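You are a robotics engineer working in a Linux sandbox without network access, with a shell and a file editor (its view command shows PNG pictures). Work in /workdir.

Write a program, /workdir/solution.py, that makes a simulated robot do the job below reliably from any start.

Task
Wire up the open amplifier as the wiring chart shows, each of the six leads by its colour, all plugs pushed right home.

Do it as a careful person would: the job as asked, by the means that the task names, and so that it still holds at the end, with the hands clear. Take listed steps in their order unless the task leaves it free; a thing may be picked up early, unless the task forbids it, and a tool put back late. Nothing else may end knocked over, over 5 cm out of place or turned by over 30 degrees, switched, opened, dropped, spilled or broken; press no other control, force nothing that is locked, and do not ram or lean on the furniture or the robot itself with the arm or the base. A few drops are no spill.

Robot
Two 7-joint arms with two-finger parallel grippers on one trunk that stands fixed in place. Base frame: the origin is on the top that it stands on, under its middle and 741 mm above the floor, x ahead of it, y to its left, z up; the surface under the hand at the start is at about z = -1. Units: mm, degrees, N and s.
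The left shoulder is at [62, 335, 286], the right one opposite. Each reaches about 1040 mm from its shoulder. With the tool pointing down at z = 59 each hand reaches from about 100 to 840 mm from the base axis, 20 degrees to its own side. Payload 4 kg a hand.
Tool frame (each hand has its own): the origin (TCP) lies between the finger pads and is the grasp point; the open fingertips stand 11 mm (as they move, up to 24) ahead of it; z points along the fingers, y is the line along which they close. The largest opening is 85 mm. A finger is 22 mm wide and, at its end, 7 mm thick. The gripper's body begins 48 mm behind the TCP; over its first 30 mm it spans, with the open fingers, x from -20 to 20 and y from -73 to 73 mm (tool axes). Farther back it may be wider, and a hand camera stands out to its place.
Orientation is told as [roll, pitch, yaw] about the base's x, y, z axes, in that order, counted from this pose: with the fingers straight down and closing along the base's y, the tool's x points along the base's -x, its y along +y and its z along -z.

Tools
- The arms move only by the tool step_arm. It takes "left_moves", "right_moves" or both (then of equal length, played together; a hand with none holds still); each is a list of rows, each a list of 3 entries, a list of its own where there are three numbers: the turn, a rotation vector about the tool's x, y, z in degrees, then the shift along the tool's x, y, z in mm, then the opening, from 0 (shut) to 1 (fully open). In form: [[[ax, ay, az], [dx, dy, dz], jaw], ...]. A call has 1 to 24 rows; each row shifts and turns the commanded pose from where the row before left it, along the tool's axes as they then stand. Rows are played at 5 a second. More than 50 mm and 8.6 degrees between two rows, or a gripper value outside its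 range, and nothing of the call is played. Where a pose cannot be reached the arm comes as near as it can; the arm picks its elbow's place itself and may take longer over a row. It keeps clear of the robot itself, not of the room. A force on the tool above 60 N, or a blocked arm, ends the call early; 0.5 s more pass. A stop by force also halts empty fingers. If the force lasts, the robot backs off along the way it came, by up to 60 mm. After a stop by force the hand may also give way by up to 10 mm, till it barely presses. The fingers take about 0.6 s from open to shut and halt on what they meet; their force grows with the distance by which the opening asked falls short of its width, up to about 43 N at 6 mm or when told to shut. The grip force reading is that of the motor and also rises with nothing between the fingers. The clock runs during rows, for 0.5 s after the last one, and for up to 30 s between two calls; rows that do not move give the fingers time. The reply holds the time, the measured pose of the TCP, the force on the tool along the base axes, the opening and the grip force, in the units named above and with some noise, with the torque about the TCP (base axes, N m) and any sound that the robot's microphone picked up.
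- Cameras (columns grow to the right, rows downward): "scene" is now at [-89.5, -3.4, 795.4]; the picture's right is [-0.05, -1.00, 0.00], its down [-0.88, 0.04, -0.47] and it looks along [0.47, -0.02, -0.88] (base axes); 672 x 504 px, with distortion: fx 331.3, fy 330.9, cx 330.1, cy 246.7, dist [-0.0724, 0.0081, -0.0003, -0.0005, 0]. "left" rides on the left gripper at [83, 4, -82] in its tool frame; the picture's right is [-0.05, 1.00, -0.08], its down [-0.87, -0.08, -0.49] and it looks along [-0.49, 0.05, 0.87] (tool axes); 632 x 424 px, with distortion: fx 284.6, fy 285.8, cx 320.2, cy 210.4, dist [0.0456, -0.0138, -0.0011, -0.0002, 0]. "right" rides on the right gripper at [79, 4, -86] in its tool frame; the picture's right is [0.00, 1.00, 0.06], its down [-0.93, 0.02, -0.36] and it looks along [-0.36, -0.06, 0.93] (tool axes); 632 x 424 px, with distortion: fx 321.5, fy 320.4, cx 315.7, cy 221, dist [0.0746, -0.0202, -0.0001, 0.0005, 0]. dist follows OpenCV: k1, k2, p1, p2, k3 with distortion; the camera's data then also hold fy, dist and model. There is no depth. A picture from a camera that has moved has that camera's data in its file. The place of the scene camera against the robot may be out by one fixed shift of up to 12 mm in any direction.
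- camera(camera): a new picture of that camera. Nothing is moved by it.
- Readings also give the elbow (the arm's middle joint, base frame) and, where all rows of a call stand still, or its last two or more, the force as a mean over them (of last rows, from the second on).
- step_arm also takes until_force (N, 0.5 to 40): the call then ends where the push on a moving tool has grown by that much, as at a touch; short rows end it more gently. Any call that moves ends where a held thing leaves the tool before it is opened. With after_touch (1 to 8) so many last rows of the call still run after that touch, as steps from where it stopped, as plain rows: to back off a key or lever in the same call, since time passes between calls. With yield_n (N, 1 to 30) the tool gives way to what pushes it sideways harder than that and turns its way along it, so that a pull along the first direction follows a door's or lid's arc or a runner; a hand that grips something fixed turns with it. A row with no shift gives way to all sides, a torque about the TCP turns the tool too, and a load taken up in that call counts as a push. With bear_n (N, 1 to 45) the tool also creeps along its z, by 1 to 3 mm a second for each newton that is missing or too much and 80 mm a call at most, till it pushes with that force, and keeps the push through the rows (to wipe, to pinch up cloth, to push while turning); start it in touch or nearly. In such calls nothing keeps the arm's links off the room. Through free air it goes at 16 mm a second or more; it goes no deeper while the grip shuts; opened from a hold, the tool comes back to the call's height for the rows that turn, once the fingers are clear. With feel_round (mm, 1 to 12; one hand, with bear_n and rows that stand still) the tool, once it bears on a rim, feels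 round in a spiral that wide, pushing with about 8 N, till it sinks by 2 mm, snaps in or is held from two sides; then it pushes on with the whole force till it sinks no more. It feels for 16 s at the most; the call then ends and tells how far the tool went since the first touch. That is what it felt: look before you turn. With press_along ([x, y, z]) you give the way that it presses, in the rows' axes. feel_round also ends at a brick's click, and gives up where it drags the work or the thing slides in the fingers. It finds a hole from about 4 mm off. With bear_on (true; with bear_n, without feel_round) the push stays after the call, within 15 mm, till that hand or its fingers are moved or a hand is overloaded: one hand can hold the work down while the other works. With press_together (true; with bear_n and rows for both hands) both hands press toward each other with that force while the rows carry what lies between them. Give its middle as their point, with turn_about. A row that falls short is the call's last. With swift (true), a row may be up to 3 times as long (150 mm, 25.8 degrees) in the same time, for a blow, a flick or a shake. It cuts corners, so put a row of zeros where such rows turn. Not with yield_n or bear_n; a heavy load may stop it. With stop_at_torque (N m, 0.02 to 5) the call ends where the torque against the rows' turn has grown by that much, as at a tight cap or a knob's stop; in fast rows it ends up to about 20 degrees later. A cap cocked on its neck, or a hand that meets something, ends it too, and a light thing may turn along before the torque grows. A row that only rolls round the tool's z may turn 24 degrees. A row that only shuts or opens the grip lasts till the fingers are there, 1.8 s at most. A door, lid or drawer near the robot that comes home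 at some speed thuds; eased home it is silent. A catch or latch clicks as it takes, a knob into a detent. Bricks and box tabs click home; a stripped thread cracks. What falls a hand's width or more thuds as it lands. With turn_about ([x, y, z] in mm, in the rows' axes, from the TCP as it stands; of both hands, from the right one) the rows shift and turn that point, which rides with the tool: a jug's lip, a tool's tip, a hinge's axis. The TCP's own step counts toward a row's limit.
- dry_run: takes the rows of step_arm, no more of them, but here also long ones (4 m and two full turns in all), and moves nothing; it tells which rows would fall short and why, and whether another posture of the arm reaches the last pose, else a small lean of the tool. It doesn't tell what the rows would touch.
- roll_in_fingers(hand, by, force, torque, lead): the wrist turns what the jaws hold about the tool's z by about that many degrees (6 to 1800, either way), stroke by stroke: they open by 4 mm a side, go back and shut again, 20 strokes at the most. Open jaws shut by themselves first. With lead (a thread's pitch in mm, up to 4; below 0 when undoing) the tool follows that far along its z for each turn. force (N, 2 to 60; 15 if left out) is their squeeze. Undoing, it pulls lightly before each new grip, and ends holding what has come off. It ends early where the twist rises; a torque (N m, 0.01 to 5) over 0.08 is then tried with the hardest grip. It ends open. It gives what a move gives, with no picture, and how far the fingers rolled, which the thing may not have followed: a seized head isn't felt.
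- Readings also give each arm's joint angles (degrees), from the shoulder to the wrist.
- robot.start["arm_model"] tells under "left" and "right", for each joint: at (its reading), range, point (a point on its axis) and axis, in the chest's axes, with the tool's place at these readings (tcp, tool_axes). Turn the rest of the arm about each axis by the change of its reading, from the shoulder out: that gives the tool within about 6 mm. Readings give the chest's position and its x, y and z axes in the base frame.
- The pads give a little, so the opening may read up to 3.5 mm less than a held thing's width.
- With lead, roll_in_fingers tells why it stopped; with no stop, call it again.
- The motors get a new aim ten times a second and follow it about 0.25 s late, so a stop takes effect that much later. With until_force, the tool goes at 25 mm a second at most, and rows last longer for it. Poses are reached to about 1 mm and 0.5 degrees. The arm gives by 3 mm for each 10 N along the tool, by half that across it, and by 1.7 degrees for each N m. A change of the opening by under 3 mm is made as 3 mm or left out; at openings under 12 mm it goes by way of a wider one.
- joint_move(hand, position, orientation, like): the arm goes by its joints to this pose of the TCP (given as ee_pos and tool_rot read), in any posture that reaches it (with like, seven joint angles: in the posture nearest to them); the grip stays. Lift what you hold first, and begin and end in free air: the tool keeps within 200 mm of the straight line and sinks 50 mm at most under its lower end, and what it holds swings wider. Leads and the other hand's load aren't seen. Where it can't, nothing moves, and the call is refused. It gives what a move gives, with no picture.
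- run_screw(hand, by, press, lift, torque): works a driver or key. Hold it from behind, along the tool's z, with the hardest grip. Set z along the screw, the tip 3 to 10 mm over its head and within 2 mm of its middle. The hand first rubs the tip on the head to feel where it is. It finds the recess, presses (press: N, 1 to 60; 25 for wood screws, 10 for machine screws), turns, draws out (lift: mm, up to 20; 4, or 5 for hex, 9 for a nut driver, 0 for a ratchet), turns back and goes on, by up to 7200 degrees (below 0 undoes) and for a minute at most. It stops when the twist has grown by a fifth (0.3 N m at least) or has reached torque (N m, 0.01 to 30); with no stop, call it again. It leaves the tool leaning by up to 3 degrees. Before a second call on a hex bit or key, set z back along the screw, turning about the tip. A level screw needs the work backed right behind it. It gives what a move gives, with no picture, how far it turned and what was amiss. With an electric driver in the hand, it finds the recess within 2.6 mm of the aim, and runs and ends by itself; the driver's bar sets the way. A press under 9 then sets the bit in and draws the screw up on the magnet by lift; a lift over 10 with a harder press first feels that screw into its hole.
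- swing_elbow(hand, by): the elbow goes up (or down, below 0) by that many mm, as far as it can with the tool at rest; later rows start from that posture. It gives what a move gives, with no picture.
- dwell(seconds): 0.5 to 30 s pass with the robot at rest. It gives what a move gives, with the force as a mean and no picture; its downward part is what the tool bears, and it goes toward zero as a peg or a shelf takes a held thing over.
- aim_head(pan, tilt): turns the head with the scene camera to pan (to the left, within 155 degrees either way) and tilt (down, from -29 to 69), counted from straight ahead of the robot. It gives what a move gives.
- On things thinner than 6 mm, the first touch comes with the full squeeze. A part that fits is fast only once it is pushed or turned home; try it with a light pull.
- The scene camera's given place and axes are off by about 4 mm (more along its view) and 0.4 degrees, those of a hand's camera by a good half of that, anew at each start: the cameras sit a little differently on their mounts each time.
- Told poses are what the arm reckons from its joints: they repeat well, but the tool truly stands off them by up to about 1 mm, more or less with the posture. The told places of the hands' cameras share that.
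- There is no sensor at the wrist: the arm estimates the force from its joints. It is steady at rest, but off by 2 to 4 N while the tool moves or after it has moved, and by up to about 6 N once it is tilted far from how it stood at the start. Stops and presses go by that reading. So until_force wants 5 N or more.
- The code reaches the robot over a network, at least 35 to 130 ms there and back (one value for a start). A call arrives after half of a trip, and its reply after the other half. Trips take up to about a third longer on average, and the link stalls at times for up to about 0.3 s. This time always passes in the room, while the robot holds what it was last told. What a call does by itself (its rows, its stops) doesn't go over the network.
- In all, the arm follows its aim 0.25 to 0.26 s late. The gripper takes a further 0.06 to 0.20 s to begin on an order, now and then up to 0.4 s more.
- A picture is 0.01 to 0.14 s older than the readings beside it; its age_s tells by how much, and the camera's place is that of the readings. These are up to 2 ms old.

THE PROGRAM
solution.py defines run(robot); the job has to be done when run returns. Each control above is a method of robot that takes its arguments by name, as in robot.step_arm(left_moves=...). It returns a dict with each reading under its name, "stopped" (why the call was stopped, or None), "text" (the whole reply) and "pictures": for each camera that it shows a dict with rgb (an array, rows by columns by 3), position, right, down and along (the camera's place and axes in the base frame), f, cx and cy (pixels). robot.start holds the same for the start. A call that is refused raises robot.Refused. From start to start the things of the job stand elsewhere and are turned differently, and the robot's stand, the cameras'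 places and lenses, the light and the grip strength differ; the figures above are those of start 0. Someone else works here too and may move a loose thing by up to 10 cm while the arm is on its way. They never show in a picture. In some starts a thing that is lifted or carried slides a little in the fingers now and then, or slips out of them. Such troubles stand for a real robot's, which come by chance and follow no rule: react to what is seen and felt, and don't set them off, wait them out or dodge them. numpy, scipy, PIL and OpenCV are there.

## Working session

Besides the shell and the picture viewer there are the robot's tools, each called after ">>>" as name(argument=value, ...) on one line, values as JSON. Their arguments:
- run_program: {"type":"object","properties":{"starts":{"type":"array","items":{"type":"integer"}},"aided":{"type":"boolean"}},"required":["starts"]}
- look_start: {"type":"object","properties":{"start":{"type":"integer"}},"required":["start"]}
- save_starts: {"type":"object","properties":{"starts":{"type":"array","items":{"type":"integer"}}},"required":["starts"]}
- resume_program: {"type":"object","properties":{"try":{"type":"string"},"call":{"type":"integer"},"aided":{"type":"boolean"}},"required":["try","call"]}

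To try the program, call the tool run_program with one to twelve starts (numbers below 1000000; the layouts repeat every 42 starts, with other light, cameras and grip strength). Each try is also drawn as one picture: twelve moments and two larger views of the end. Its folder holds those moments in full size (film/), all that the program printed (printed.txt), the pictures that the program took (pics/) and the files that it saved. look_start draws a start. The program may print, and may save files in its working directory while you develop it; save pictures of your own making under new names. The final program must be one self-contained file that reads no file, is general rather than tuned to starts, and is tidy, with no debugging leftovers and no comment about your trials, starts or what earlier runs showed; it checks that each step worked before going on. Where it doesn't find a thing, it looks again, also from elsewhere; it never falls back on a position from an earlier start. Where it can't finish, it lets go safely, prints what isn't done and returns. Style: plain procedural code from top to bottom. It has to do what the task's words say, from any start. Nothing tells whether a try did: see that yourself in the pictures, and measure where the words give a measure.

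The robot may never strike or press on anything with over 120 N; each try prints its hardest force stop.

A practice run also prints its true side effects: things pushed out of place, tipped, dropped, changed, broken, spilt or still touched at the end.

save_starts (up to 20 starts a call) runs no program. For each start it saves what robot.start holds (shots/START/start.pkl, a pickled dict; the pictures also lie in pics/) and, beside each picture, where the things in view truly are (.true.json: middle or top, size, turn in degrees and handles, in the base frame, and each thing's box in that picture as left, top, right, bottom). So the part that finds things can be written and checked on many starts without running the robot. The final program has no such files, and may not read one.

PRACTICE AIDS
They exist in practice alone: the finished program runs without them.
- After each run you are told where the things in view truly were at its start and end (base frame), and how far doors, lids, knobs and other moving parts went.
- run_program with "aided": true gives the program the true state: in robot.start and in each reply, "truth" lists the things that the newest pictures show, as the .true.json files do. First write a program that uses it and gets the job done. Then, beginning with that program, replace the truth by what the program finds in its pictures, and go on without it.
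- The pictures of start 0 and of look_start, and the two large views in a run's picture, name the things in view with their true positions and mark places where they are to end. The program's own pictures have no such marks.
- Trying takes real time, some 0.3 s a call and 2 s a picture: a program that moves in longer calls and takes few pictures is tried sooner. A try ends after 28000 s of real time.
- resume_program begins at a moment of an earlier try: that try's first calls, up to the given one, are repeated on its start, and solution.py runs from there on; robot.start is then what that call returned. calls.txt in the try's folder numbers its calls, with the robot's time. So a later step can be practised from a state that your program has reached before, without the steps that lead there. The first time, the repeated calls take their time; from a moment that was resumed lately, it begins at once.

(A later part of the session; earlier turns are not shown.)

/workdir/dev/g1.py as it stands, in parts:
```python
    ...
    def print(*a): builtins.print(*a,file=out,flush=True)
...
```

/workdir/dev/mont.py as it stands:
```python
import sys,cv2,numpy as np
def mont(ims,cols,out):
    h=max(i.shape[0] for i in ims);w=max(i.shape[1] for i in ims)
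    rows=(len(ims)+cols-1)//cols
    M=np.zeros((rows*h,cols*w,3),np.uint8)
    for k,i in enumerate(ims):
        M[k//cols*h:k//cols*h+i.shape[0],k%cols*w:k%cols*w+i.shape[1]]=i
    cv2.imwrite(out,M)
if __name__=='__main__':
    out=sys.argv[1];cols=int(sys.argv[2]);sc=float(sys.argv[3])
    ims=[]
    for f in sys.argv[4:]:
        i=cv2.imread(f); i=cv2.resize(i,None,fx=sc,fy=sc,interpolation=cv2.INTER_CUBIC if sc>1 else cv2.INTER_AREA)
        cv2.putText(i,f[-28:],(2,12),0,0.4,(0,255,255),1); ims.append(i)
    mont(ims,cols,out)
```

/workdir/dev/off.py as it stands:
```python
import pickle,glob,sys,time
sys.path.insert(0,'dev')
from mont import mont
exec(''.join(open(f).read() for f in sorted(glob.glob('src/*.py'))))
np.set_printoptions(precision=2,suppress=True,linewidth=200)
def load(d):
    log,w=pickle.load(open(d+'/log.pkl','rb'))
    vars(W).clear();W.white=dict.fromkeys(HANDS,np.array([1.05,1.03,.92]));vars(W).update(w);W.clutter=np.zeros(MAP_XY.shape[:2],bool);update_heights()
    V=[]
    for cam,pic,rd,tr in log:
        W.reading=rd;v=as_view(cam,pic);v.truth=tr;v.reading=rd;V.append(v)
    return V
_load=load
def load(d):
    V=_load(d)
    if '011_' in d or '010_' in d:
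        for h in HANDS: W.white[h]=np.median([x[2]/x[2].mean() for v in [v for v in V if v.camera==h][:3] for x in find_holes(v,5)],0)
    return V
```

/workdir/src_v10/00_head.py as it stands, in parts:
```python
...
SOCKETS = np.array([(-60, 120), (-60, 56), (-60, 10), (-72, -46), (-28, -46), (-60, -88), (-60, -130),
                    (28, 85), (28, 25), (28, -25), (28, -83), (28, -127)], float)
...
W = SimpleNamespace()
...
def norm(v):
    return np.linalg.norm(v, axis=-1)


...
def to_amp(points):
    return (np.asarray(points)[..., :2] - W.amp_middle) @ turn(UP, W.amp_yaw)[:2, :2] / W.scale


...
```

>>> run_program(starts=[249,236], aided=true)

```text
start 249: the program ran to its end; ended at 1392 s after 816 calls; force stops 0; side effects: none; picture: runs/037_start249/film.png
truly, at the start (base frame, mm): yellow lead middle [157.0, 213.0, -2.0]; yellow plug middle [109.0, 143.0, 2.0], turned -8.0 degrees; yellow plug middle [205.0, 140.0, 2.0], turned -169.0 degrees; red lead middle [196.0, -273.0, -2.0]; red plug middle [146.0, -216.0, 2.0], turned 5.0 degrees; red plug middle [223.0, -189.0, 2.0], turned 6.0 degrees; white lead middle [295.0, 377.0, -2.0]; white plug middle [286.0, 286.0, 2.0], turned 28.0 degrees; white plug middle [350.0, 336.0, 2.0], turned -12.0 degrees; green lead middle [341.0, -217.0, -2.0]; green plug middle [277.0, -188.0, 2.0], turned 30.0 degrees; green plug middle [315.0, -129.0, 2.0], turned 40.0 degrees; blue lead middle [425.0, 317.0, -2.0]; blue plug middle [398.0, 237.0, 2.0], turned -165.0 degrees; blue plug middle [501.0, 265.0, 2.0], turned -147.0 degrees; purple lead middle [417.0, -257.0, -2.0]
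truly, at the end (base frame, mm): yellow lead middle [157.0, 213.0, -2.0]; yellow plug middle [109.0, 143.0, 2.0], turned -8.0 degrees; yellow plug middle [205.0, 140.0, 2.0], turned -169.0 degrees; red lead middle [369.0, 41.0, 74.0]; red plug middle [384.0, 50.0, 47.0], turned 38.0 degrees; red plug middle [335.0, 26.0, 47.0], turned -143.0 degrees; white lead middle [273.0, 123.0, 87.0]; white plug middle [297.0, 117.0, 45.0], turned 146.0 degrees; white plug middle [292.0, 176.0, 45.0], turned 19.0 degrees; green lead middle [334.0, 41.0, 74.0]; green plug middle [294.0, 22.0, 45.0], turned 81.0 degrees; green plug middle [301.0, 75.0, 45.0], turned -80.0 degrees; blue lead middle [429.0, 321.0, -2.0]; blue plug middle [397.0, 242.0, 2.0], turned 167.0 degrees; blue plug middle [501.0, 265.0, 2.0], turned 162.0 degrees; purple lead middle [417.0, -257.0, -2.0]
Not done: the yellow lead is not plugged into MAINS AC.
Not done: the yellow lead is not plugged into SUPPLY AC.
Not done: the blue lead is not plugged into POWER A.
Not done: the blue lead is not plugged into SPEAKERS A.
Not done: the purple lead is not plugged into POWER B.
Not done: the purple lead is not plugged into SPEAKERS B.

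start 236: the program ran to its end; ended at 1975 s after 1082 calls; force stops 0; side effects: none; picture: runs/037_start236/film.png
truly, at the start (base frame, mm): yellow lead middle [153.0, 341.0, -3.0]; yellow plug middle [130.0, 280.0, 1.0], turned -24.0 degrees; yellow plug middle [190.0, 267.0, 1.0], turned -166.0 degrees; red lead middle [200.0, -234.0, -3.0]; red plug middle [161.0, -193.0, 1.0], turned 41.0 degrees; red plug middle [149.0, -164.0, 1.0], turned 55.0 degrees; white lead middle [205.0, 370.0, -3.0]; white plug middle [261.0, 311.0, 1.0], turned 63.0 degrees; white plug middle [279.0, 357.0, 1.0], turned -101.0 degrees; green lead middle [332.0, -230.0, -3.0]; green plug middle [334.0, -138.0, 1.0], turned 156.0 degrees; green plug middle [385.0, -184.0, 1.0], turned -22.0 degrees; blue lead middle [418.0, 387.0, -3.0]; blue plug middle [375.0, 325.0, 1.0], turned -7.0 degrees; blue plug middle [406.0, 313.0, 1.0], turned 137.0 degrees; purple lead middle [458.0, -193.0, -3.0]
truly, at the end (base frame, mm): yellow lead middle [153.0, 341.0, -3.0]; yellow plug middle [130.0, 280.0, 1.0], turned -24.0 degrees; yellow plug middle [190.0, 267.0, 1.0], turned -166.0 degrees; red lead middle [330.0, 88.0, 67.0]; red plug middle [357.0, 84.0, 46.0], turned 6.0 degrees; red plug middle [308.0, 58.0, 48.0], turned 27.0 degrees; white lead middle [246.0, 176.0, 53.0]; white plug middle [265.0, 147.0, 44.0], turned 132.0 degrees; white plug middle [258.0, 205.0, 44.0], turned -9.0 degrees; green lead middle [302.0, 76.0, 63.0]; green plug middle [268.0, 52.0, 44.0], turned 99.0 degrees; green plug middle [272.0, 105.0, 44.0], turned -108.0 degrees; blue lead middle [418.0, 387.0, -3.0]; blue plug middle [375.0, 325.0, 1.0], turned -7.0 degrees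; blue plug middle [406.0, 313.0, 1.0], turned 137.0 degrees; purple lead middle [458.0, -193.0, -3.0]
Not done: the yellow lead is not plugged into MAINS AC.
Not done: the yellow lead is not plugged into SUPPLY AC.
Not done: the blue lead is not plugged into POWER A.
Not done: the blue lead is not plugged into SPEAKERS A.
Not done: the purple lead is not plugged into POWER B.
Not done: the purple lead is not plugged into SPEAKERS B.
```

```bash
cd /workdir && cat dev/flow.sh; for r in 037_start249 037_start236; do echo == $r; grep -E "FAULT|LEFT|STRAY|TAKEOUT|PUSH|GAP|pull_out|INSPECT|LOOP|AMP|END|finish|STAND|SNAG" runs/$r/log.txt | cut -c1-190; done
```

```text
grep -v "refine\|sight\|touch\|probe\b\|bear\|heard snap\|take_standing True\|pull_out True\|heard pop$\|  pick \|  move None" runs/$1/log.txt | awk -v a=$2 -v b=$3 '$1>=a && $1<=b' | cut -c1-6,12- | sed -e 's/np.float64//g; s/\.0\b//g; s/  */ /g; s/array//g; s/ err .*call/ call/; s/ back [0-9.]* gap.* tip z/ tip/; s/\. / /g; s/\.\]/]/g;s/, /,/g' | cut -c1-${4:-150}
== 037_start249
  250  292 FAULT 4
  269  307   LEFT? 4 True #23-26
  300  356     finish False True | -7.8,17.8,4,1 -7.8,17.3,5,1 -7.4,16.9,11,0 -7.3,16.7,15,0 -7.4,16.8,19,0 -7.4,16.7,24,0 -7.5,16.7,28,0 -7.4,16.6,32,0 -7.4,16.7,11,0 -7.4,17.0,0,0
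  306  362   STRAY 4 True
  376  467     finish True True | -1.0,-0.9,3,1 -9.6,18.7,6,1 -9.5,18.7,10,1 -9.4,18.6,14,1 -9.4,18.5,17,1 -9.3,18.5,21,1 -9.3,18.4,25,1 -9.3,18.4,29,1 -9.4,18.3,32,0 -9.5,18.3,11,0 -9.4,18.
  378  469     GAP #34 -0.0 ([391.0, 41.0, 47.0], 0) 9.55
  378  469   PUSH 9 True right probes 1 shoulder 0 lean 45.0 tip 7.67 err (array([0.9, 0.3, 7. ]), 1, 0) call 179
  388  478   TAKEOUT red 2 ('right', 9, np.float64(40.0), np.float64(5.247248869655046), array([216.5,  78.6,  22.3]))
  404  495   pull_out True 11.9
  530  704     finish True True | 0.3,-1.7,1,1 -11.4,20.5,6,1 -11.8,18.8,7,1 -11.5,17.7,9,1 -11.5,17.7,13,1 -11.4,17.6,17,1 -11.5,17.5,20,1 -11.4,17.5,24,1 -11.3,17.7,28,0 -11.3,17.6,34,0 -1
  531  707     GAP #44 -0.0 ([307.0, 67.0, 45.0], 0) 7.21
  532  708     GAP #45 -0.0 ([307.0, 67.0, 45.0], 0) 7.21
  532  708   PUSH 2 True right probes 1 shoulder 0 lean 55.0 tip 0.7 err (array([ 0.,  1., 10.]), 1, 0) call 265
  624  828     finish True True | -0.0,0.2,0,0 -10.2,19.5,11,1 -10.1,19.0,13,2 -9.9,18.4,17,2 -9.6,18.2,23,1 -9.5,18.1,28,1 -9.3,18.0,32,0 -9.4,18.2,6,1 -10.8,19.7,0,2 -10.9,20.2,2,1 -9.8,20
  625  830     GAP #53 -0.0 ([301.0, 14.0, 45.0], 0) 7.66
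  626  833     GAP #54 -0.0 ([301.0, 14.0, 45.0], 1) 7.66
  628  836     GAP #55 -0.0 ([301.0, 14.0, 45.0], 1) 7.66
  634  847   pull_out True 11.9
  634  847   PUSH 3 False left probes 1 shoulder 0 lean 45.0 tip 7.03 err (array([  0.,   0., -14.]), 1, 1) call 338
  659  886   LEFT? 3 False #57-57
  660  887   LEFT? 3 False #58-58
  746 1011     finish True True | -3.2,-2.5,-2,1 -12.3,18.0,12,1 -12.3,18.1,20,1 -12.3,18.0,25,1 -12.4,18.0,31,1 -12.1,17.9,0,1
  747 1013     GAP #65 -0.0 ([301.0, 14.0, 45.0], 0) 7.19
  747 1013   PUSH 3 True right probes 3 shoulder 0 lean 55.0 tip 8.44 err (array([ 3. ,  0.5, 13. ]), 2, 0) call 409
  850 1207     finish True True | -1.3,0.6,2,1 -9.4,21.0,9,3 -9.3,19.6,11,3 -8.9,18.4,13,3 -8.6,18.2,17,2 -8.4,17.9,22,1 -8.0,17.7,26,0 -7.9,17.6,31,0 -8.1,17.9,6,1 -8.8,18.4,3,2
  850 1211     GAP #72 -0.0 ([391.0, 41.0, 47.0], 3) 9.56
  850 1211   PUSH 9 True left probes 1 shoulder 0 lean 45.0 tip 9.46 err (array([0.6, 0.8, 7. ]), 0, 3) call 475
  962 1381     finish False True | -11.3,18.1,24,0 -11.6,18.2,29,0 -11.6,18.2,34,0 -11.5,18.0,2,0
  964 1384     GAP #80 0.0 ([299.0, 168.0, 45.0], 0) 7.43
  964 1384   PUSH 0 True left probes 1 shoulder 1 lean 50.0 tip 0.64 err (array([ 0.,  0., 10.]), 1, 0) call 535
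 1055 1550 FAULT 1
 1104 1605   AMP MOVED [ 3. -2. 10.] step_arm ['run', 'wire_lead', 'unplug', 'pull_out', 'follow'] call 628
 1107 1612   AMP MOVED [-3.  3. -9.] step_arm ['run', 'wire_lead', 'unplug', 'pull_out', 'follow'] call 630
 1109 1615   AMP MOVED [ 1. -1. 13.] step_arm ['run', 'wire_lead', 'unplug', 'pull_out', 'follow'] call 631
 1110 1624   AMP MOVED [ -4.   4. -14.] step_arm ['run', 'wire_lead', 'unplug', 'pull_out', 'follow'] call 633
 1113 1627   AMP MOVED [ 5. -5. 16.] step_arm ['run', 'wire_lead', 'unplug', 'pull_out', 'follow'] call 634
 1113 1638   AMP MOVED [ -5.   5. -16.] step_arm ['run', 'wire_lead', 'unplug', 'pull_out', 'follow'] call 636
 1116 1638   pull_out False 11.9
 1130 1651 INSPECT #96 set() [-2.3  3.5]
 1154 1680   AMP MOVED [ 2.  0. 11.] step_arm ['run', 'wire_lead', 'unplug', 'pull_out', 'follow'] call 658
 1157 1688   AMP MOVED [ -3.   2. -10.] step_arm ['run', 'wire_lead', 'unplug', 'pull_out', 'follow'] call 660
 1159 1692   AMP MOVED [ 2. -2. 12.] step_arm ['run', 'wire_lead', 'unplug', 'pull_out', 'follow'] call 661
 1160 1701   AMP MOVED [ -4.   4. -13.] step_arm ['run', 'wire_lead', 'unplug', 'pull_out', 'follow'] call 663
 1162 1703   AMP MOVED [ 4. -5. 14.] step_arm ['run', 'wire_lead', 'unplug', 'pull_out', 'follow'] call 664
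 1163 1714   AMP MOVED [ -3.   5. -14.] step_arm ['run', 'wire_lead', 'unplug', 'pull_out', 'follow'] call 666
 1166 1714   pull_out False 11.9
 1178 1725 INSPECT #104 set() [-2.3  3.9]
 1200 1758   AMP MOVED [ 2. -2. 11.] step_arm ['run', 'wire_lead', 'unplug', 'pull_out', 'follow'] call 688
 1202 1766   AMP MOVED [ -3.   3. -10.] step_arm ['run', 'wire_lead', 'unplug', 'pull_out', 'follow'] call 690
 1206 1770   pull_out True 11.9
 1268 1919     finish False True | -7.8,17.6,21,1 -7.9,17.6,26,1 -7.9,17.5,31,0 -8.1,17.5,3,0
 1270 1924     GAP #112 0.0 ([292.0, 176.0, 45.0], 0) 7.41
 1270 1924   PUSH 0 True left probes 1 shoulder 1 lean 55.0 tip 0.66 err (array([ 0., -0., 10.]), 2, 0) call 728
 1287 1943 INSPECT #115 set() [-1.5  1.1]
 1370 2099     finish False True | -10.9,20.4,19,2 -10.9,20.4,22,2 -11.1,20.4,27,2 -11.3,20.2,30,2 -11.0,20.0,10,1 -11.2,19.9,2,1
 1371 2103     GAP #121 0.0 ([296.0, 117.0, 45.0], 1) 7.66
 1371 2103   PUSH 1 True right probes 1 shoulder 1 lean 35.0 tip 9.22 err (array([ 1.2,  0.8, 12. ]), 2, 1) call 807
 1392 2120 END {4: 'red', 2: 'green', 3: 'green', 9: 'red', 0: 'white', 1: 'white'}
== 037_start236
  238  277 FAULT 4
  258  291   LEFT? 4 True #23-26
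  290  334     finish False True | -7.3,17.1,30,1 -6.6,17.1,5,0 -6.6,17.1,1,0
  296  342   STRAY 4 True
  366  445     finish True True | -0.5,-0.8,2,2 -8.8,19.0,8,2 -8.7,19.0,12,1 -8.5,19.0,16,1 -8.5,19.0,20,1 -8.6,19.0,24,1 -8.6,19.0,27,1 -8.3,18.8,30,0 -8.4,18.7,9,1 -8.5,18.6,2,1
  367  448     GAP #34 -0.0 ([365.0, 88.0, 46.0], 1) 9.71
  367  448   PUSH 9 True right probes 1 shoulder 0 lean 40.0 tip 0.59 err (array([0., 0., 7.]), 2, 1) call 177
  379  457   TAKEOUT red 2 ('left', 9, np.float64(45.0), np.float64(5.898229417825158), array([181.6,  82.4,  20.8]))
  396  473   pull_out True 12.0
  410  508   AMP MOVED [-11.  -2.   1.] step_arm ['clear_sockets', 'unplug', 'lay_down', 'feel_along', 'follow'] call 198
  411  508   SNAG ['unplug', 'lay_down'] 30 36 [ 1.6 -1.2  1.2] [208.1  85.3 118.6] stopped in row 2 (left hand): the force on the tool changed by as much as was asked; the commanded pose no
  446  555 INSPECT #39 set() [-7.5 -2. ]
  455  564   LEFT? 9 False #40-43
  466  573   LEFT? 9 False #44-47
  572  731     finish True True | -0.1,-0.7,0,1 -9.0,19.2,9,1 -8.7,19.2,13,0 -8.7,19.2,18,0 -8.7,19.2,23,0 -8.7,19.1,29,0 -8.7,19.0,31,0 -8.8,19.0,5,0 -9.2,19.1,0,1
  573  733     GAP #53 0.2 ([267.0, 53.0, 44.0], 1) 7.58
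  574  735     GAP #54 -0.0 ([267.0, 53.0, 44.0], 1) 7.58
  574  735   PUSH 3 True left probes 1 shoulder 0 lean 40.0 tip 1.02 err (array([ 0.,  0., 10.]), 0, 1) call 283
  664  855     finish True True | -0.5,-0.8,1,1 -9.9,21.0,4,1 -9.9,19.9,6,2 -9.9,19.7,10,1 -9.9,19.7,14,1 -9.9,19.8,18,1 -9.9,19.8,22,1 -9.9,19.7,28,1 -9.9,19.8,32,1 -10.0,19.7,8,2 -10.2,19.
  665  856     GAP #61 -0.0 ([272.0, 106.0, 44.0], 1) 7.48
  666  858     GAP #62 -0.0 ([272.0, 106.0, 44.0], 1) 7.48
  667  860     GAP #63 -0.0 ([272.0, 106.0, 44.0], 1) 7.48
  674  870   pull_out True 12.0
  674  870   PUSH 2 False right probes 1 shoulder 0 lean 45.0 tip 2.44 err (array([  0.,   0., -14.]), 0, 0) call 356
  707  917   LEFT? 2 False #65-66
  715  922   LEFT? 2 False #67-68
  798 1041     finish True True | -0.1,-0.5,1,0 -9.6,18.7,7,1 -9.7,17.8,9,1 -9.4,17.8,13,0 -9.2,17.8,16,0 -9.2,17.8,22,0 -9.3,17.8,26,0 -9.2,17.7,29,0 -9.1,17.6,31,0 -9.2,17.6,10,0 -9.3,17.7
  800 1044     GAP #75 -0.0 ([271.0, 105.0, 44.0], 1) 7.43
  800 1044   PUSH 2 True right probes 1 shoulder 0 lean 55.0 tip 6.48 err (array([ 1. ,  0.2, 10. ]), 0, 1) call 433
  852 1097   pull_out True 12.0
  927 1287     finish True True | 0.1,-2.2,2,1 -7.9,19.9,7,2 -7.8,19.9,11,1 -8.1,19.9,15,1 -8.1,19.8,19,1 -8.1,19.8,23,1 -7.4,18.9,27,1 -6.9,18.2,29,1 -7.0,16.9,30,0 -6.9,16.8,31,0 -7.1,16.8
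  928 1291     GAP #83 -0.0 ([307.0, 58.0, 46.0], 1) 8.92
  928 1291   PUSH 4 True right probes 1 shoulder 0 lean 55.0 tip 6.48 err (array([ 1.3, -0.6,  7. ]), 1, 1) call 499
  975 1344   pull_out True 11.6
 1048 1503     finish False True | -5.8,22.2,20,2 -5.8,22.1,24,2 -6.0,21.1,29,1 -6.0,20.7,31,1 -6.3,20.6,3,0
 1050 1506     GAP #90 0.0 ([307.0, 58.0, 46.0], 0) 9.2
 1050 1506   PUSH 4 True left probes 1 shoulder 1 lean 45.0 tip 6.48 err (array([0., 1., 7.]), 1, 0) call 558
 1086 1543   pull_out True 12.0
 1155 1692     finish True True | -0.3,0.8,-4,1! -6.5,19.5,8,1 -6.4,19.5,13,1 -6.1,18.6,17,1 -6.4,17.9,20,1 -6.5,18.0,25,1 -6.4,18.0,31,1 -6.7,17.8,1,1
 1156 1695     GAP #98 -0.0 ([356.0, 84.0, 46.0], 1) 9.15
 1156 1695   PUSH 9 True left probes 1 shoulder 0 lean 55.0 tip 6.48 err (array([0., 0., 8.]), 1, 1) call 615
 1169 1705   LEFT? 4 False #100-100
 1170 1706   LEFT? 4 False #101-101
 1196 1736   pull_out True 12.0
 1266 1895     finish True True | 0.2,-0.5,-1,3! -7.5,26.5,9,4 -7.5,22.2,2,3 -7.5,21.8,7,3 -7.3,21.8,12,4 -7.3,21.7,17,4 -7.3,21.5,20,5 -7.6,21.0,25,4 -7.1,19.9,28,4 -7.1,19.0,31,4 -7.5,18.7
 1268 1899     GAP #108 -0.0 ([356.0, 84.0, 46.0], 2) 9.35
 1268 1899   PUSH 9 True left probes 1 shoulder 0 lean 55.0 tip 6.48 err (array([ 1.2, -0.8,  8. ]), 1, 2) call 680
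 1281 1910   LEFT? 4 False #110-110
 1282 1911   LEFT? 4 False #111-111
 1315 1946   pull_out True 12.0
 1394 2163     finish False True | -3.8,15.7,18,3 -2.7,15.4,21,2 -2.1,14.5,25,1 -1.6,14.0,28,0 -1.3,13.9,30,0 -2.3,14.4,6,2 -2.5,14.4,4,3 -2.5,14.6,0,3 -2.6,14.6,0,3 -2.5,14.6,0,3
 1395 2166     GAP #117 -0.0 ([306.0, 57.0, 46.0], 3) 9.07
 1395 2166   PUSH 4 True right probes 1 shoulder 1 lean 55.0 tip 6.48 err (array([ 1.4, -0.4,  8. ]), 3, 3) call 763
 1432 2213   pull_out True 12.0
 1508 2446     finish False True | -3.5,18.0,30,5 -3.4,18.0,8,5 -3.2,18.1,0,5
 1509 2450     GAP #125 0.4 ([307.0, 58.0, 47.0], 5) 10.1
 1509 2450   PUSH 4 True right probes 2 shoulder 1 lean 45.0 tip 6.48 err (array([-0.9,  0.5,  8. ]), 1, 5) call 830
 1643 2652     finish True True | 0.1,-0.6,0,1 -10.3,19.8,8,2 -10.2,18.9,9,2 -10.2,18.6,16,2 -9.8,18.4,20,1 -9.5,18.3,24,0 -9.5,18.4,29,0 -9.4,18.3,31,0 -9.7,18.3,9,1 -10.3,18.5,0,2 -10.5,18
 1644 2656     GAP #135 -0.0 ([356.0, 84.0, 46.0], 2) 9.16
 1644 2656   PUSH 9 True left probes 1 shoulder 0 lean 45.0 tip 7.38 err (array([0., 0., 7.]), 1, 2) call 913
 1832 2912     finish True True | 0.4,-0.0,5,1 0.4,0.1,2,1 -11.2,18.4,9,1 -11.1,18.3,14,1 -11.2,18.3,17,1 -11.1,18.3,21,1 -11.1,18.4,23,1 -11.2,18.3,28,1 -11.1,18.4,31,1 -11.3,18.3,12,1 -11.
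 1833 2915     GAP #145 0.0 ([258.0, 205.0, 44.0], 1) 7.31
 1833 2915   PUSH 0 True right probes 1 shoulder 0 lean 55.0 tip 0.41 err (array([ 0.,  0., 10.]), 1, 1) call 998
 1904 3009 FAULT 1
 1930 3034   LEFT? 1 True #153-156
 1958 3073     finish False True | -5.9,16.6,17,0 -5.7,16.6,23,0 -5.6,16.6,29,0 -5.6,16.3,31,0 -5.7,16.3,0,0
 1964 3080   STRAY 1 True
 1974 3087 END {3: 'green', 2: 'green', 4: 'red', 9: 'red', 0: 'white', 1: 'white'}
```

```bash
cd /workdir && sh dev/flow.sh 037_start249 1000 1135 210; echo; sh dev/flow.sh 037_start236 376 450 200; echo ...;  sh dev/flow.sh 037_start236 800 1650 200 | grep -v "finish\|GAP\|LEFT"
```

```text
 1009 take_up [ 3.9 0 32.8] tip 0.66 ([202,300,3],96) call 558
 1009 route sock 1 side 0 way False [ 26 50 0 93 -17 74 -15] 3.5 rank 0/11
 1055 FAULT 1
 1065 no view left [303.2 109.9 2.4]
 1065 no view right [303.2 109.9 2.4]
 1065 no view left [303.2 109.9 2.4]
 1065 no view right [303.2 109.9 2.4]
 1088 PULL ('left',0,(55),(22.232108159394127))
 1088 find white pull #91 [] [([296,138,30],75),([299,168,45],0)]
 1104 route sock 0 side 10 way (-156,223) [ 16 43 0 106 -17 63 -15] 7.2 rank 0/25
 1104 AMP MOVED [ 3 -2 10] step_arm ['run','wire_lead','unplug','pull_out','follow'] call 628
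 1107 AMP MOVED [-3 3 -9] step_arm ['run','wire_lead','unplug','pull_out','follow'] call 630
 1109 AMP MOVED [ 1 -1 13] step_arm ['run','wire_lead','unplug','pull_out','follow'] call 631
 1110 AMP MOVED [ -4 4 -14] step_arm ['run','wire_lead','unplug','pull_out','follow'] call 633
 1113 AMP MOVED [ 5 -5 16] step_arm ['run','wire_lead','unplug','pull_out','follow'] call 634
 1113 AMP MOVED [ -5 5 -16] step_arm ['run','wire_lead','unplug','pull_out','follow'] call 636
 1116 pull_out False 11.9
 1130 INSPECT #96 set() [-2.3 3.5]

 379 TAKEOUT red 2 ('left',9,(45),(5.898229417825158),([181.6,82.4,20.8]))
 407 felt [[2.8,-0.7,-2.5]]
 410 AMP MOVED [-11 -2 1] step_arm ['clear_sockets','unplug','lay_down','feel_along','follow'] call 198
 411 SNAG ['unplug','lay_down'] 30 36 [ 1.6 -1.2 1.2] [208.1 85.3 118.6] stopped in row 2 (left hand): the force on the tool changed by as much as was asked; the commanded pose now lies on the row's l
 446 INSPECT #39 set() [-7.5 -2 ]
...
 800 PUSH 2 True right probes 1 shoulder 0 lean 55 tip 6.48 call 433
 811 no view right [374.4 99.8 1.5]
 811 no view left [374.4 99.8 1.5]
 811 no view right [374.4 99.8 1.5]
 811 no view left [374.4 99.8 1.5]
 830 PULL ('right',4,(55),(28.54175340784751))
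 830 find red pull #79 [] [([338,59,29],65),([308,58,47],1)]
 850 route sock 4 side 20 way (-84,222) [ 47 60 -0 64 -15 88 -22] 12.2 rank 0/14
 928 PUSH 4 True right probes 1 shoulder 0 lean 55 tip 6.48 call 499
 946 PULL ('left',4,(45),(31.21726190454533))
 946 find red pull #86 ['[334 -54 6] h166 t23 s1.72'] [([334,-54,5],63),([307,58,46],1)]
 973 route sock 4 side 0 way (-120,222) [ 29 56 0 83 -20 82 -19] 15.3 rank 0/11
 1050 PUSH 4 True left probes 1 shoulder 1 lean 45 tip 6.48 call 558
 1072 PULL ('left',4,(55),(32.14184346447859))
 1072 find red pull #94 ['[281 -62 6] h160 t25 s1.77'] [([280,-62,5],63),([307,58,46],0)]
 1084 route sock 9 side 20 way (-84,222) [ 20 48 0 93 -24 68 -26] 15.4 rank 0/14
 1156 PUSH 9 True left probes 1 shoulder 0 lean 55 tip 6.48 call 615
 1183 PULL ('left',9,(55),(32.837910842855266))
 1183 find red pull #104 ['[376 -48 7] h-145 t31 s1.67'] [([376,-49,6],59),([356,84,46],1)]
 1194 route sock 9 side 10 way (-120,222) [ 23 50 0 88 -19 73 -22] 17.8 rank 0/22
 1268 PUSH 9 True left probes 1 shoulder 0 lean 55 tip 6.48 call 680
 1288 PULL ('right',9,(55),(33.01265891862066))
 1288 find red pull #113 ['[337 -50 8] h-177 t41 s1.27'] [([336,-51,8],50),([356,84,46],2)]
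 1313 route sock 4 side 29 way (-84,222) [ 49 62 -0 60 -11 92 -16] 17.7 rank 0/19
 1395 PUSH 4 True right probes 1 shoulder 1 lean 55 tip 6.48 call 763
 1417 PULL ('right',4,(45),(36.08134974450227))
 1417 find red pull #121 ['[340 -51 8] h-166 t41 s1.75'] [([340,-51,8],49),([307,57,46],3)]
 1430 route sock 4 side -30 way (156,222) [ 31 54 0 90 -41 69 -34] 20.1 rank 0/9
 1493 STOP step_arm stopped in row 1 (right hand): the held thing left the tool; the commanded pose is now the measured one
 1509 PUSH 4 True right probes 2 shoulder 1 lean 45 tip 6.48 call 830
 1526 move ('right','[183 75 3] h-129 t6 s1.80','back 12 lean 0 flip 1 cost 20.4',([175.4,-33.5,19.9]))
 1526 PULL ('left',4,(55),(37.50520329832332))
 1526 find red move #128 ['[183 75 3] h-129 t6 s1.80'] [([183,75,2],83),([307,58,47],4)]
 1547 take_up [11.6 0 18.1] tip 0.57 ([183,75,2],83) call 850
 1547 felt [[-0.3,2.5,-1.5]]
 1574 move ('left','[193 -18 5] h-112 t20 s1.80','back 12 lean 0 flip 1 cost 16.1',([ 313.5,-103.4,19.9]))
 1574 find red pick #131 ['[193 -18 5] h-112 t20 s1.80'] [([193,-18,4],69),([307,57,48],4)]
 1599 take_up [ 5.7 0 33 ] tip 7.38 ([194,-19,4],69) call 873
 1599 route sock 9 side -40 way False [40 63 -0 65 0 97 0] 0.4 rank 0/9
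 1644 PUSH 9 True left probes 1 shoulder 0 lean 45 tip 7.38 call 913
 1646 dry left hand would fall short: row 1 (row 1: joint 6 at its end (1 is at the shoulder); short by 38 mm and 1 degrees; no clear posture reaches the last pose from here; i
 1646 dry left hand would fall short: row 1 (row 1: joint 6 at its end (1 is at the shoulder); short by 5 mm and 0 degrees; no clear posture reaches the last pose from here; it
```

```bash
cd /workdir && awk '$1>=1380 && $1<=1512' runs/037_start236/log.txt | cut -c1-420; cat dev/gz.py; cat dev/pics.py
```

```text
 1386 2138   heard snap
 1387 2138     bear 32.0 True [-3.8  0.9 17.1] 18.5 ([306.0, 57.0, 47.0], 4) | 1.2,3.5,2,4 -7.0,28.8,9,4 -7.4,28.2,10,4 -6.8,28.1,15,4 -7.0,28.0,18,4 -6.6,21.0,9,7 -6.8,20.9,15,7 -6.9,20.9,19,7 -7.6,20.3,21,8 -7.2,19.3,25,9 -7.1,18.9,27,9 -6.9,18.4,31,9 -6.9,18.2,33,9 -6.9,18.2,17,9 -6.8,18.3,11,8 -5.8,18.4,13,6 -4.6,18.2,11,4 -4.5,18.2,14,4 -3.8,17.1,17,4!
 1394 2163     finish False True | -3.8,15.7,18,3 -2.7,15.4,21,2 -2.1,14.5,25,1 -1.6,14.0,28,0 -1.3,13.9,30,0 -2.3,14.4,6,2 -2.5,14.4,4,3 -2.5,14.6,0,3 -2.6,14.6,0,3 -2.5,14.6,0,3
 1395 2166     GAP #117 -0.0 ([306.0, 57.0, 46.0], 3) 9.07
 1395 2166   PUSH 4 True right probes 1 shoulder 1 lean 55.0 tip 6.48 err (array([ 1.4, -0.4,  8. ]), 3, 3) call 763
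 1417 2191   pick None
 1417 2191   move None
 1417 2195   PULL ('right', 4, np.float64(45.0), np.float64(36.08134974450227))
 1417 2195 find red pull #121 ['[340. -51.   8.] h-166 t41 s1.75'] [([340.0, -51.0, 8.0], 49), ([307.0, 57.0, 46.0], 3)]
 1426 2200     sight #122 [ 0.1 -1.1  0.4] [0, 1, 5, 7, 8, 9, 11]
 1430 2206   take_standing True 12.0
 1430 2207   route sock 4 side -30 way (156, 222) [ 31.  54.   0.  90. -41.  69. -34.] 20.1 rank 0/9
 1430 2213   heard pop
 1432 2213   pull_out True 12.0
 1472 2315     sight #123 [ 0.9 -1.5  0.4] [0, 1, 4, 5, 6, 7, 8]
 1473 2319     sight #124 [ 0.9 -1.5  0.5] [0, 1, 5, 6, 7, 8, 9, 10]
 1477 2335     touch 16 [0.1 5.  8.3] 7.2 ([303.0, 54.0, 55.0], 2)
 1480 2347     probe [0.2 0.2 7.9] 9.2 ([306.0, 58.0, 55.0], 1)
 1483 2359     probe [ 2.6 -0.6  7.3] 5.4 ([308.0, 58.0, 54.0], 1)
 1488 2378     bear 21.0 False [ 2.5 -0.4  3.2] 20.8 ([308.0, 57.0, 50.0], 1) | 2.6,6.3,9,2 2.6,6.0,11,2 3.0,5.5,11,2 3.0,5.2,12,2 3.1,4.4,15,2 3.1,4.0,18,2 2.5,3.2,21,1
 1493 2398   STOP step_arm stopped in row 1 (right hand): the held thing left the tool; the commanded pose is now the measured one
 1498 2405     touch 14 [-3.8 -0.7 29.3] 6.6 ([307.0, 57.0, 50.0], 4)
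 1505 2437   heard snap
 1506 2437     bear 32.0 True [-3.5 -1.  18.3] 28.0 ([307.0, 58.0, 47.0], 5) | 2.3,3.2,1,0 -3.9,28.7,6,4 -3.9,27.7,9,4 -3.4,24.0,4,4 -3.9,22.5,6,5 -3.4,21.9,11,5 -3.4,21.9,13,5 -3.3,21.7,19,5 -3.3,21.5,23,5 -3.2,19.7,26,5 -3.5,18.3,25,5!
 1508 2446     finish False True | -3.5,18.0,30,5 -3.4,18.0,8,5 -3.2,18.1,0,5
 1509 2450     GAP #125 0.4 ([307.0, 58.0, 47.0], 5) 10.1
 1509 2450   PUSH 4 True right probes 2 shoulder 1 lean 45.0 tip 6.48 err (array([-0.9,  0.5,  8. ]), 1, 5) call 830
exec(open('dev/off.py').read())
ims=[]
for spec in sys.argv[1:]:
    d,*ns=spec.split(':');V=load('runs/'+d)
    for n,top,col in W.gaps:
        if str(n) not in ns and col not in ns: continue
        v=V[n];c=project(v,top+8*UP);k=260/(v.focal[0]*52/norm(v.place-top))
        im=cv2.warpAffine(v.rgb,np.array([[k,0,130-k*c[0]],[0,k,130-k*c[1]]]),(260,260),flags=cv2.INTER_CUBIC)
        im=np.clip(im*1.15,0,255).astype(np.uint8)[...,::-1].copy()
        f=project(v,top+PLUG_RADIUS*W.scale*unit((v.place-top)*[1,1,0]));cv2.circle(im,tuple(np.rint(130+k*(f-c)).astype(int).tolist()),2,(255,0,255),-1)
        if v.axes[1,2]>0: im=im[::-1,::-1].copy()
        cv2.putText(im,'%s:%s %.1f'%(d[9:],n,gap_under_plug(v,col,top)),(2,14),0,0.5,(0,255,255),1);ims.append(im)
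mont(ims,min(len(ims),5),'/tmp/m.png')
import sys,pickle,cv2,numpy as np
sys.path.insert(0,'dev')
from mont import mont
log,w=pickle.load(open('runs/'+sys.argv[1]+'/log.pkl','rb'));sc=float(sys.argv[2]);ims=[]
for n in sys.argv[3:]:
    i=cv2.resize(np.asarray(log[int(n)][1]['rgb'],np.uint8)[...,::-1],None,fx=sc,fy=sc,interpolation=cv2.INTER_AREA);cv2.putText(i,n,(2,14),0,0.5,(0,255,255),1);ims.append(i)
mont(ims,min(len(ims),int(2.01/sc)),'/tmp/m.png')
```

```bash
cd /workdir && python dev/gz.py 037_start236:117:125:135 && cp /tmp/m.png /tmp/m1.png && python dev/pics.py 037_start236 0.66 123 124 125 133 134 135
```

```text
(no output)
```

View /tmp/m1.png

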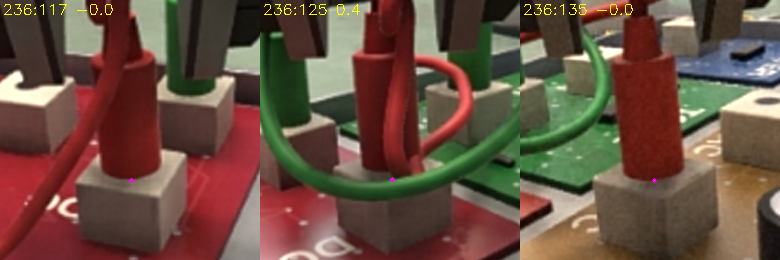

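View /tmp/m.png

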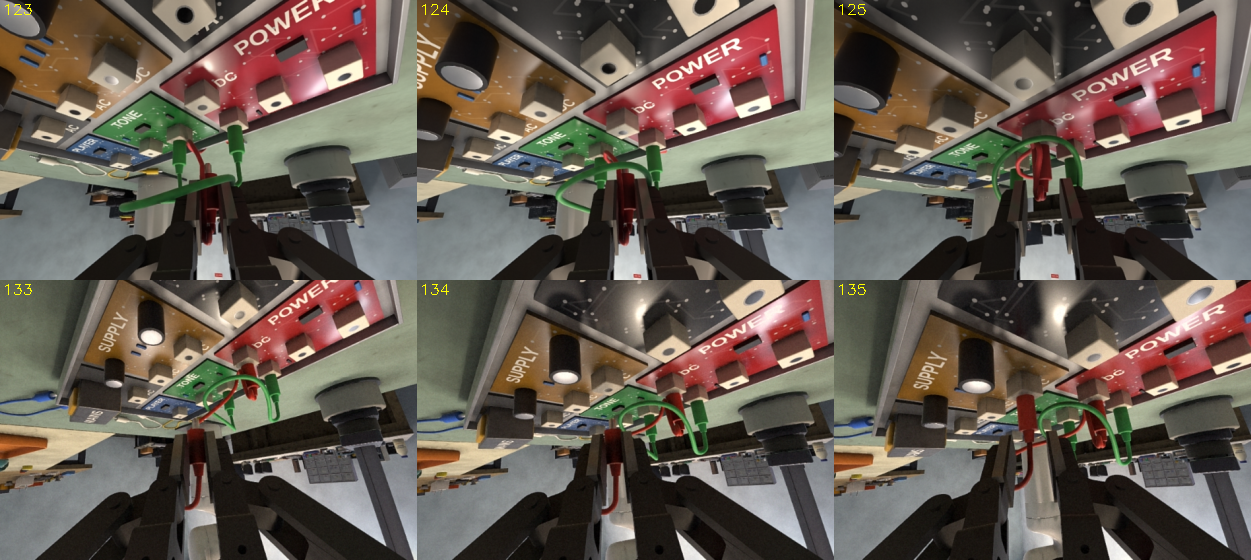

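```bash
cd /workdir && cat dev/off.py; ls runs | tail -40 | tr '\n' ' '; df -h . | tail -1; cat > dev/t48.py <<'E'
exec(open('dev/off.py').read())
import re,glob,os
data=[]
for d in sorted(glob.glob('runs/03[2-7]_*')):
    if not os.path.exists(d+'/log.pkl'): continue
    V=load(d)
    if not getattr(W,'gaps',None): continue
    txt=open(d+'/log.txt').read()
    for n,top,col in W.gaps:
        m=re.search(r'GAP #%d (\S+) \(\[.*?\], (\d+)\) (\S+)'%n,txt)
        s=int(np.argmin(norm(to_amp(top)-SOCKETS)))
        off=float(m[3])-W.scale*(7.95 if col in('white','green') else 9.95) if m else np.nan
        v=V[n];v.rgb=v.rgb.astype(np.uint8)
        data.append(dict(run=d[5:],n=n,top=top,col=col,off=off,tilt=int(m[2]) if m else -1,view=v,fix=dict(W.camera_fix),white=dict(W.white),scale=W.scale))
    W.gaps=None
pickle.dump(data,open('/tmp/gaps.pkl','wb'));print(len(data))
E
python dev/t48.py
```

```text
import pickle,glob,sys,time
sys.path.insert(0,'dev')
from mont import mont
exec(''.join(open(f).read() for f in sorted(glob.glob('src/*.py'))))
np.set_printoptions(precision=2,suppress=True,linewidth=200)
def load(d):
    log,w=pickle.load(open(d+'/log.pkl','rb'))
    vars(W).clear();W.white=dict.fromkeys(HANDS,np.array([1.05,1.03,.92]));vars(W).update(w);W.clutter=np.zeros(MAP_XY.shape[:2],bool);update_heights()
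    V=[]
    for cam,pic,rd,tr in log:
        W.reading=rd;v=as_view(cam,pic);v.truth=tr;v.reading=rd;V.append(v)
    return V
_load=load
def load(d):
    V=_load(d)
    if '011_' in d or '010_' in d:
        for h in HANDS: W.white[h]=np.median([x[2]/x[2].mean() for v in [v for v in V if v.camera==h][:3] for x in find_holes(v,5)],0)
    return V
031_start27 031_start32 031_start33 031_start34 031_start35 032_start32 032_start33 032_start36 032_start37 032_start38 032_start39 032_start40 032_start41 032_start75 033_start152 033_start153 033_start158 033_start159 033_start162 033_start165 033_start176 033_start32 034_start126 034_start165 034_start176 034_start207 034_start32 034_start39 034_start53 034_start75 035_start165 035_start207 035_start218 035_start236 035_start237 035_start249 036_start236 036_start249 037_start236 037_start249 /dev/vda        252G   20G   62G  24% /
435
```

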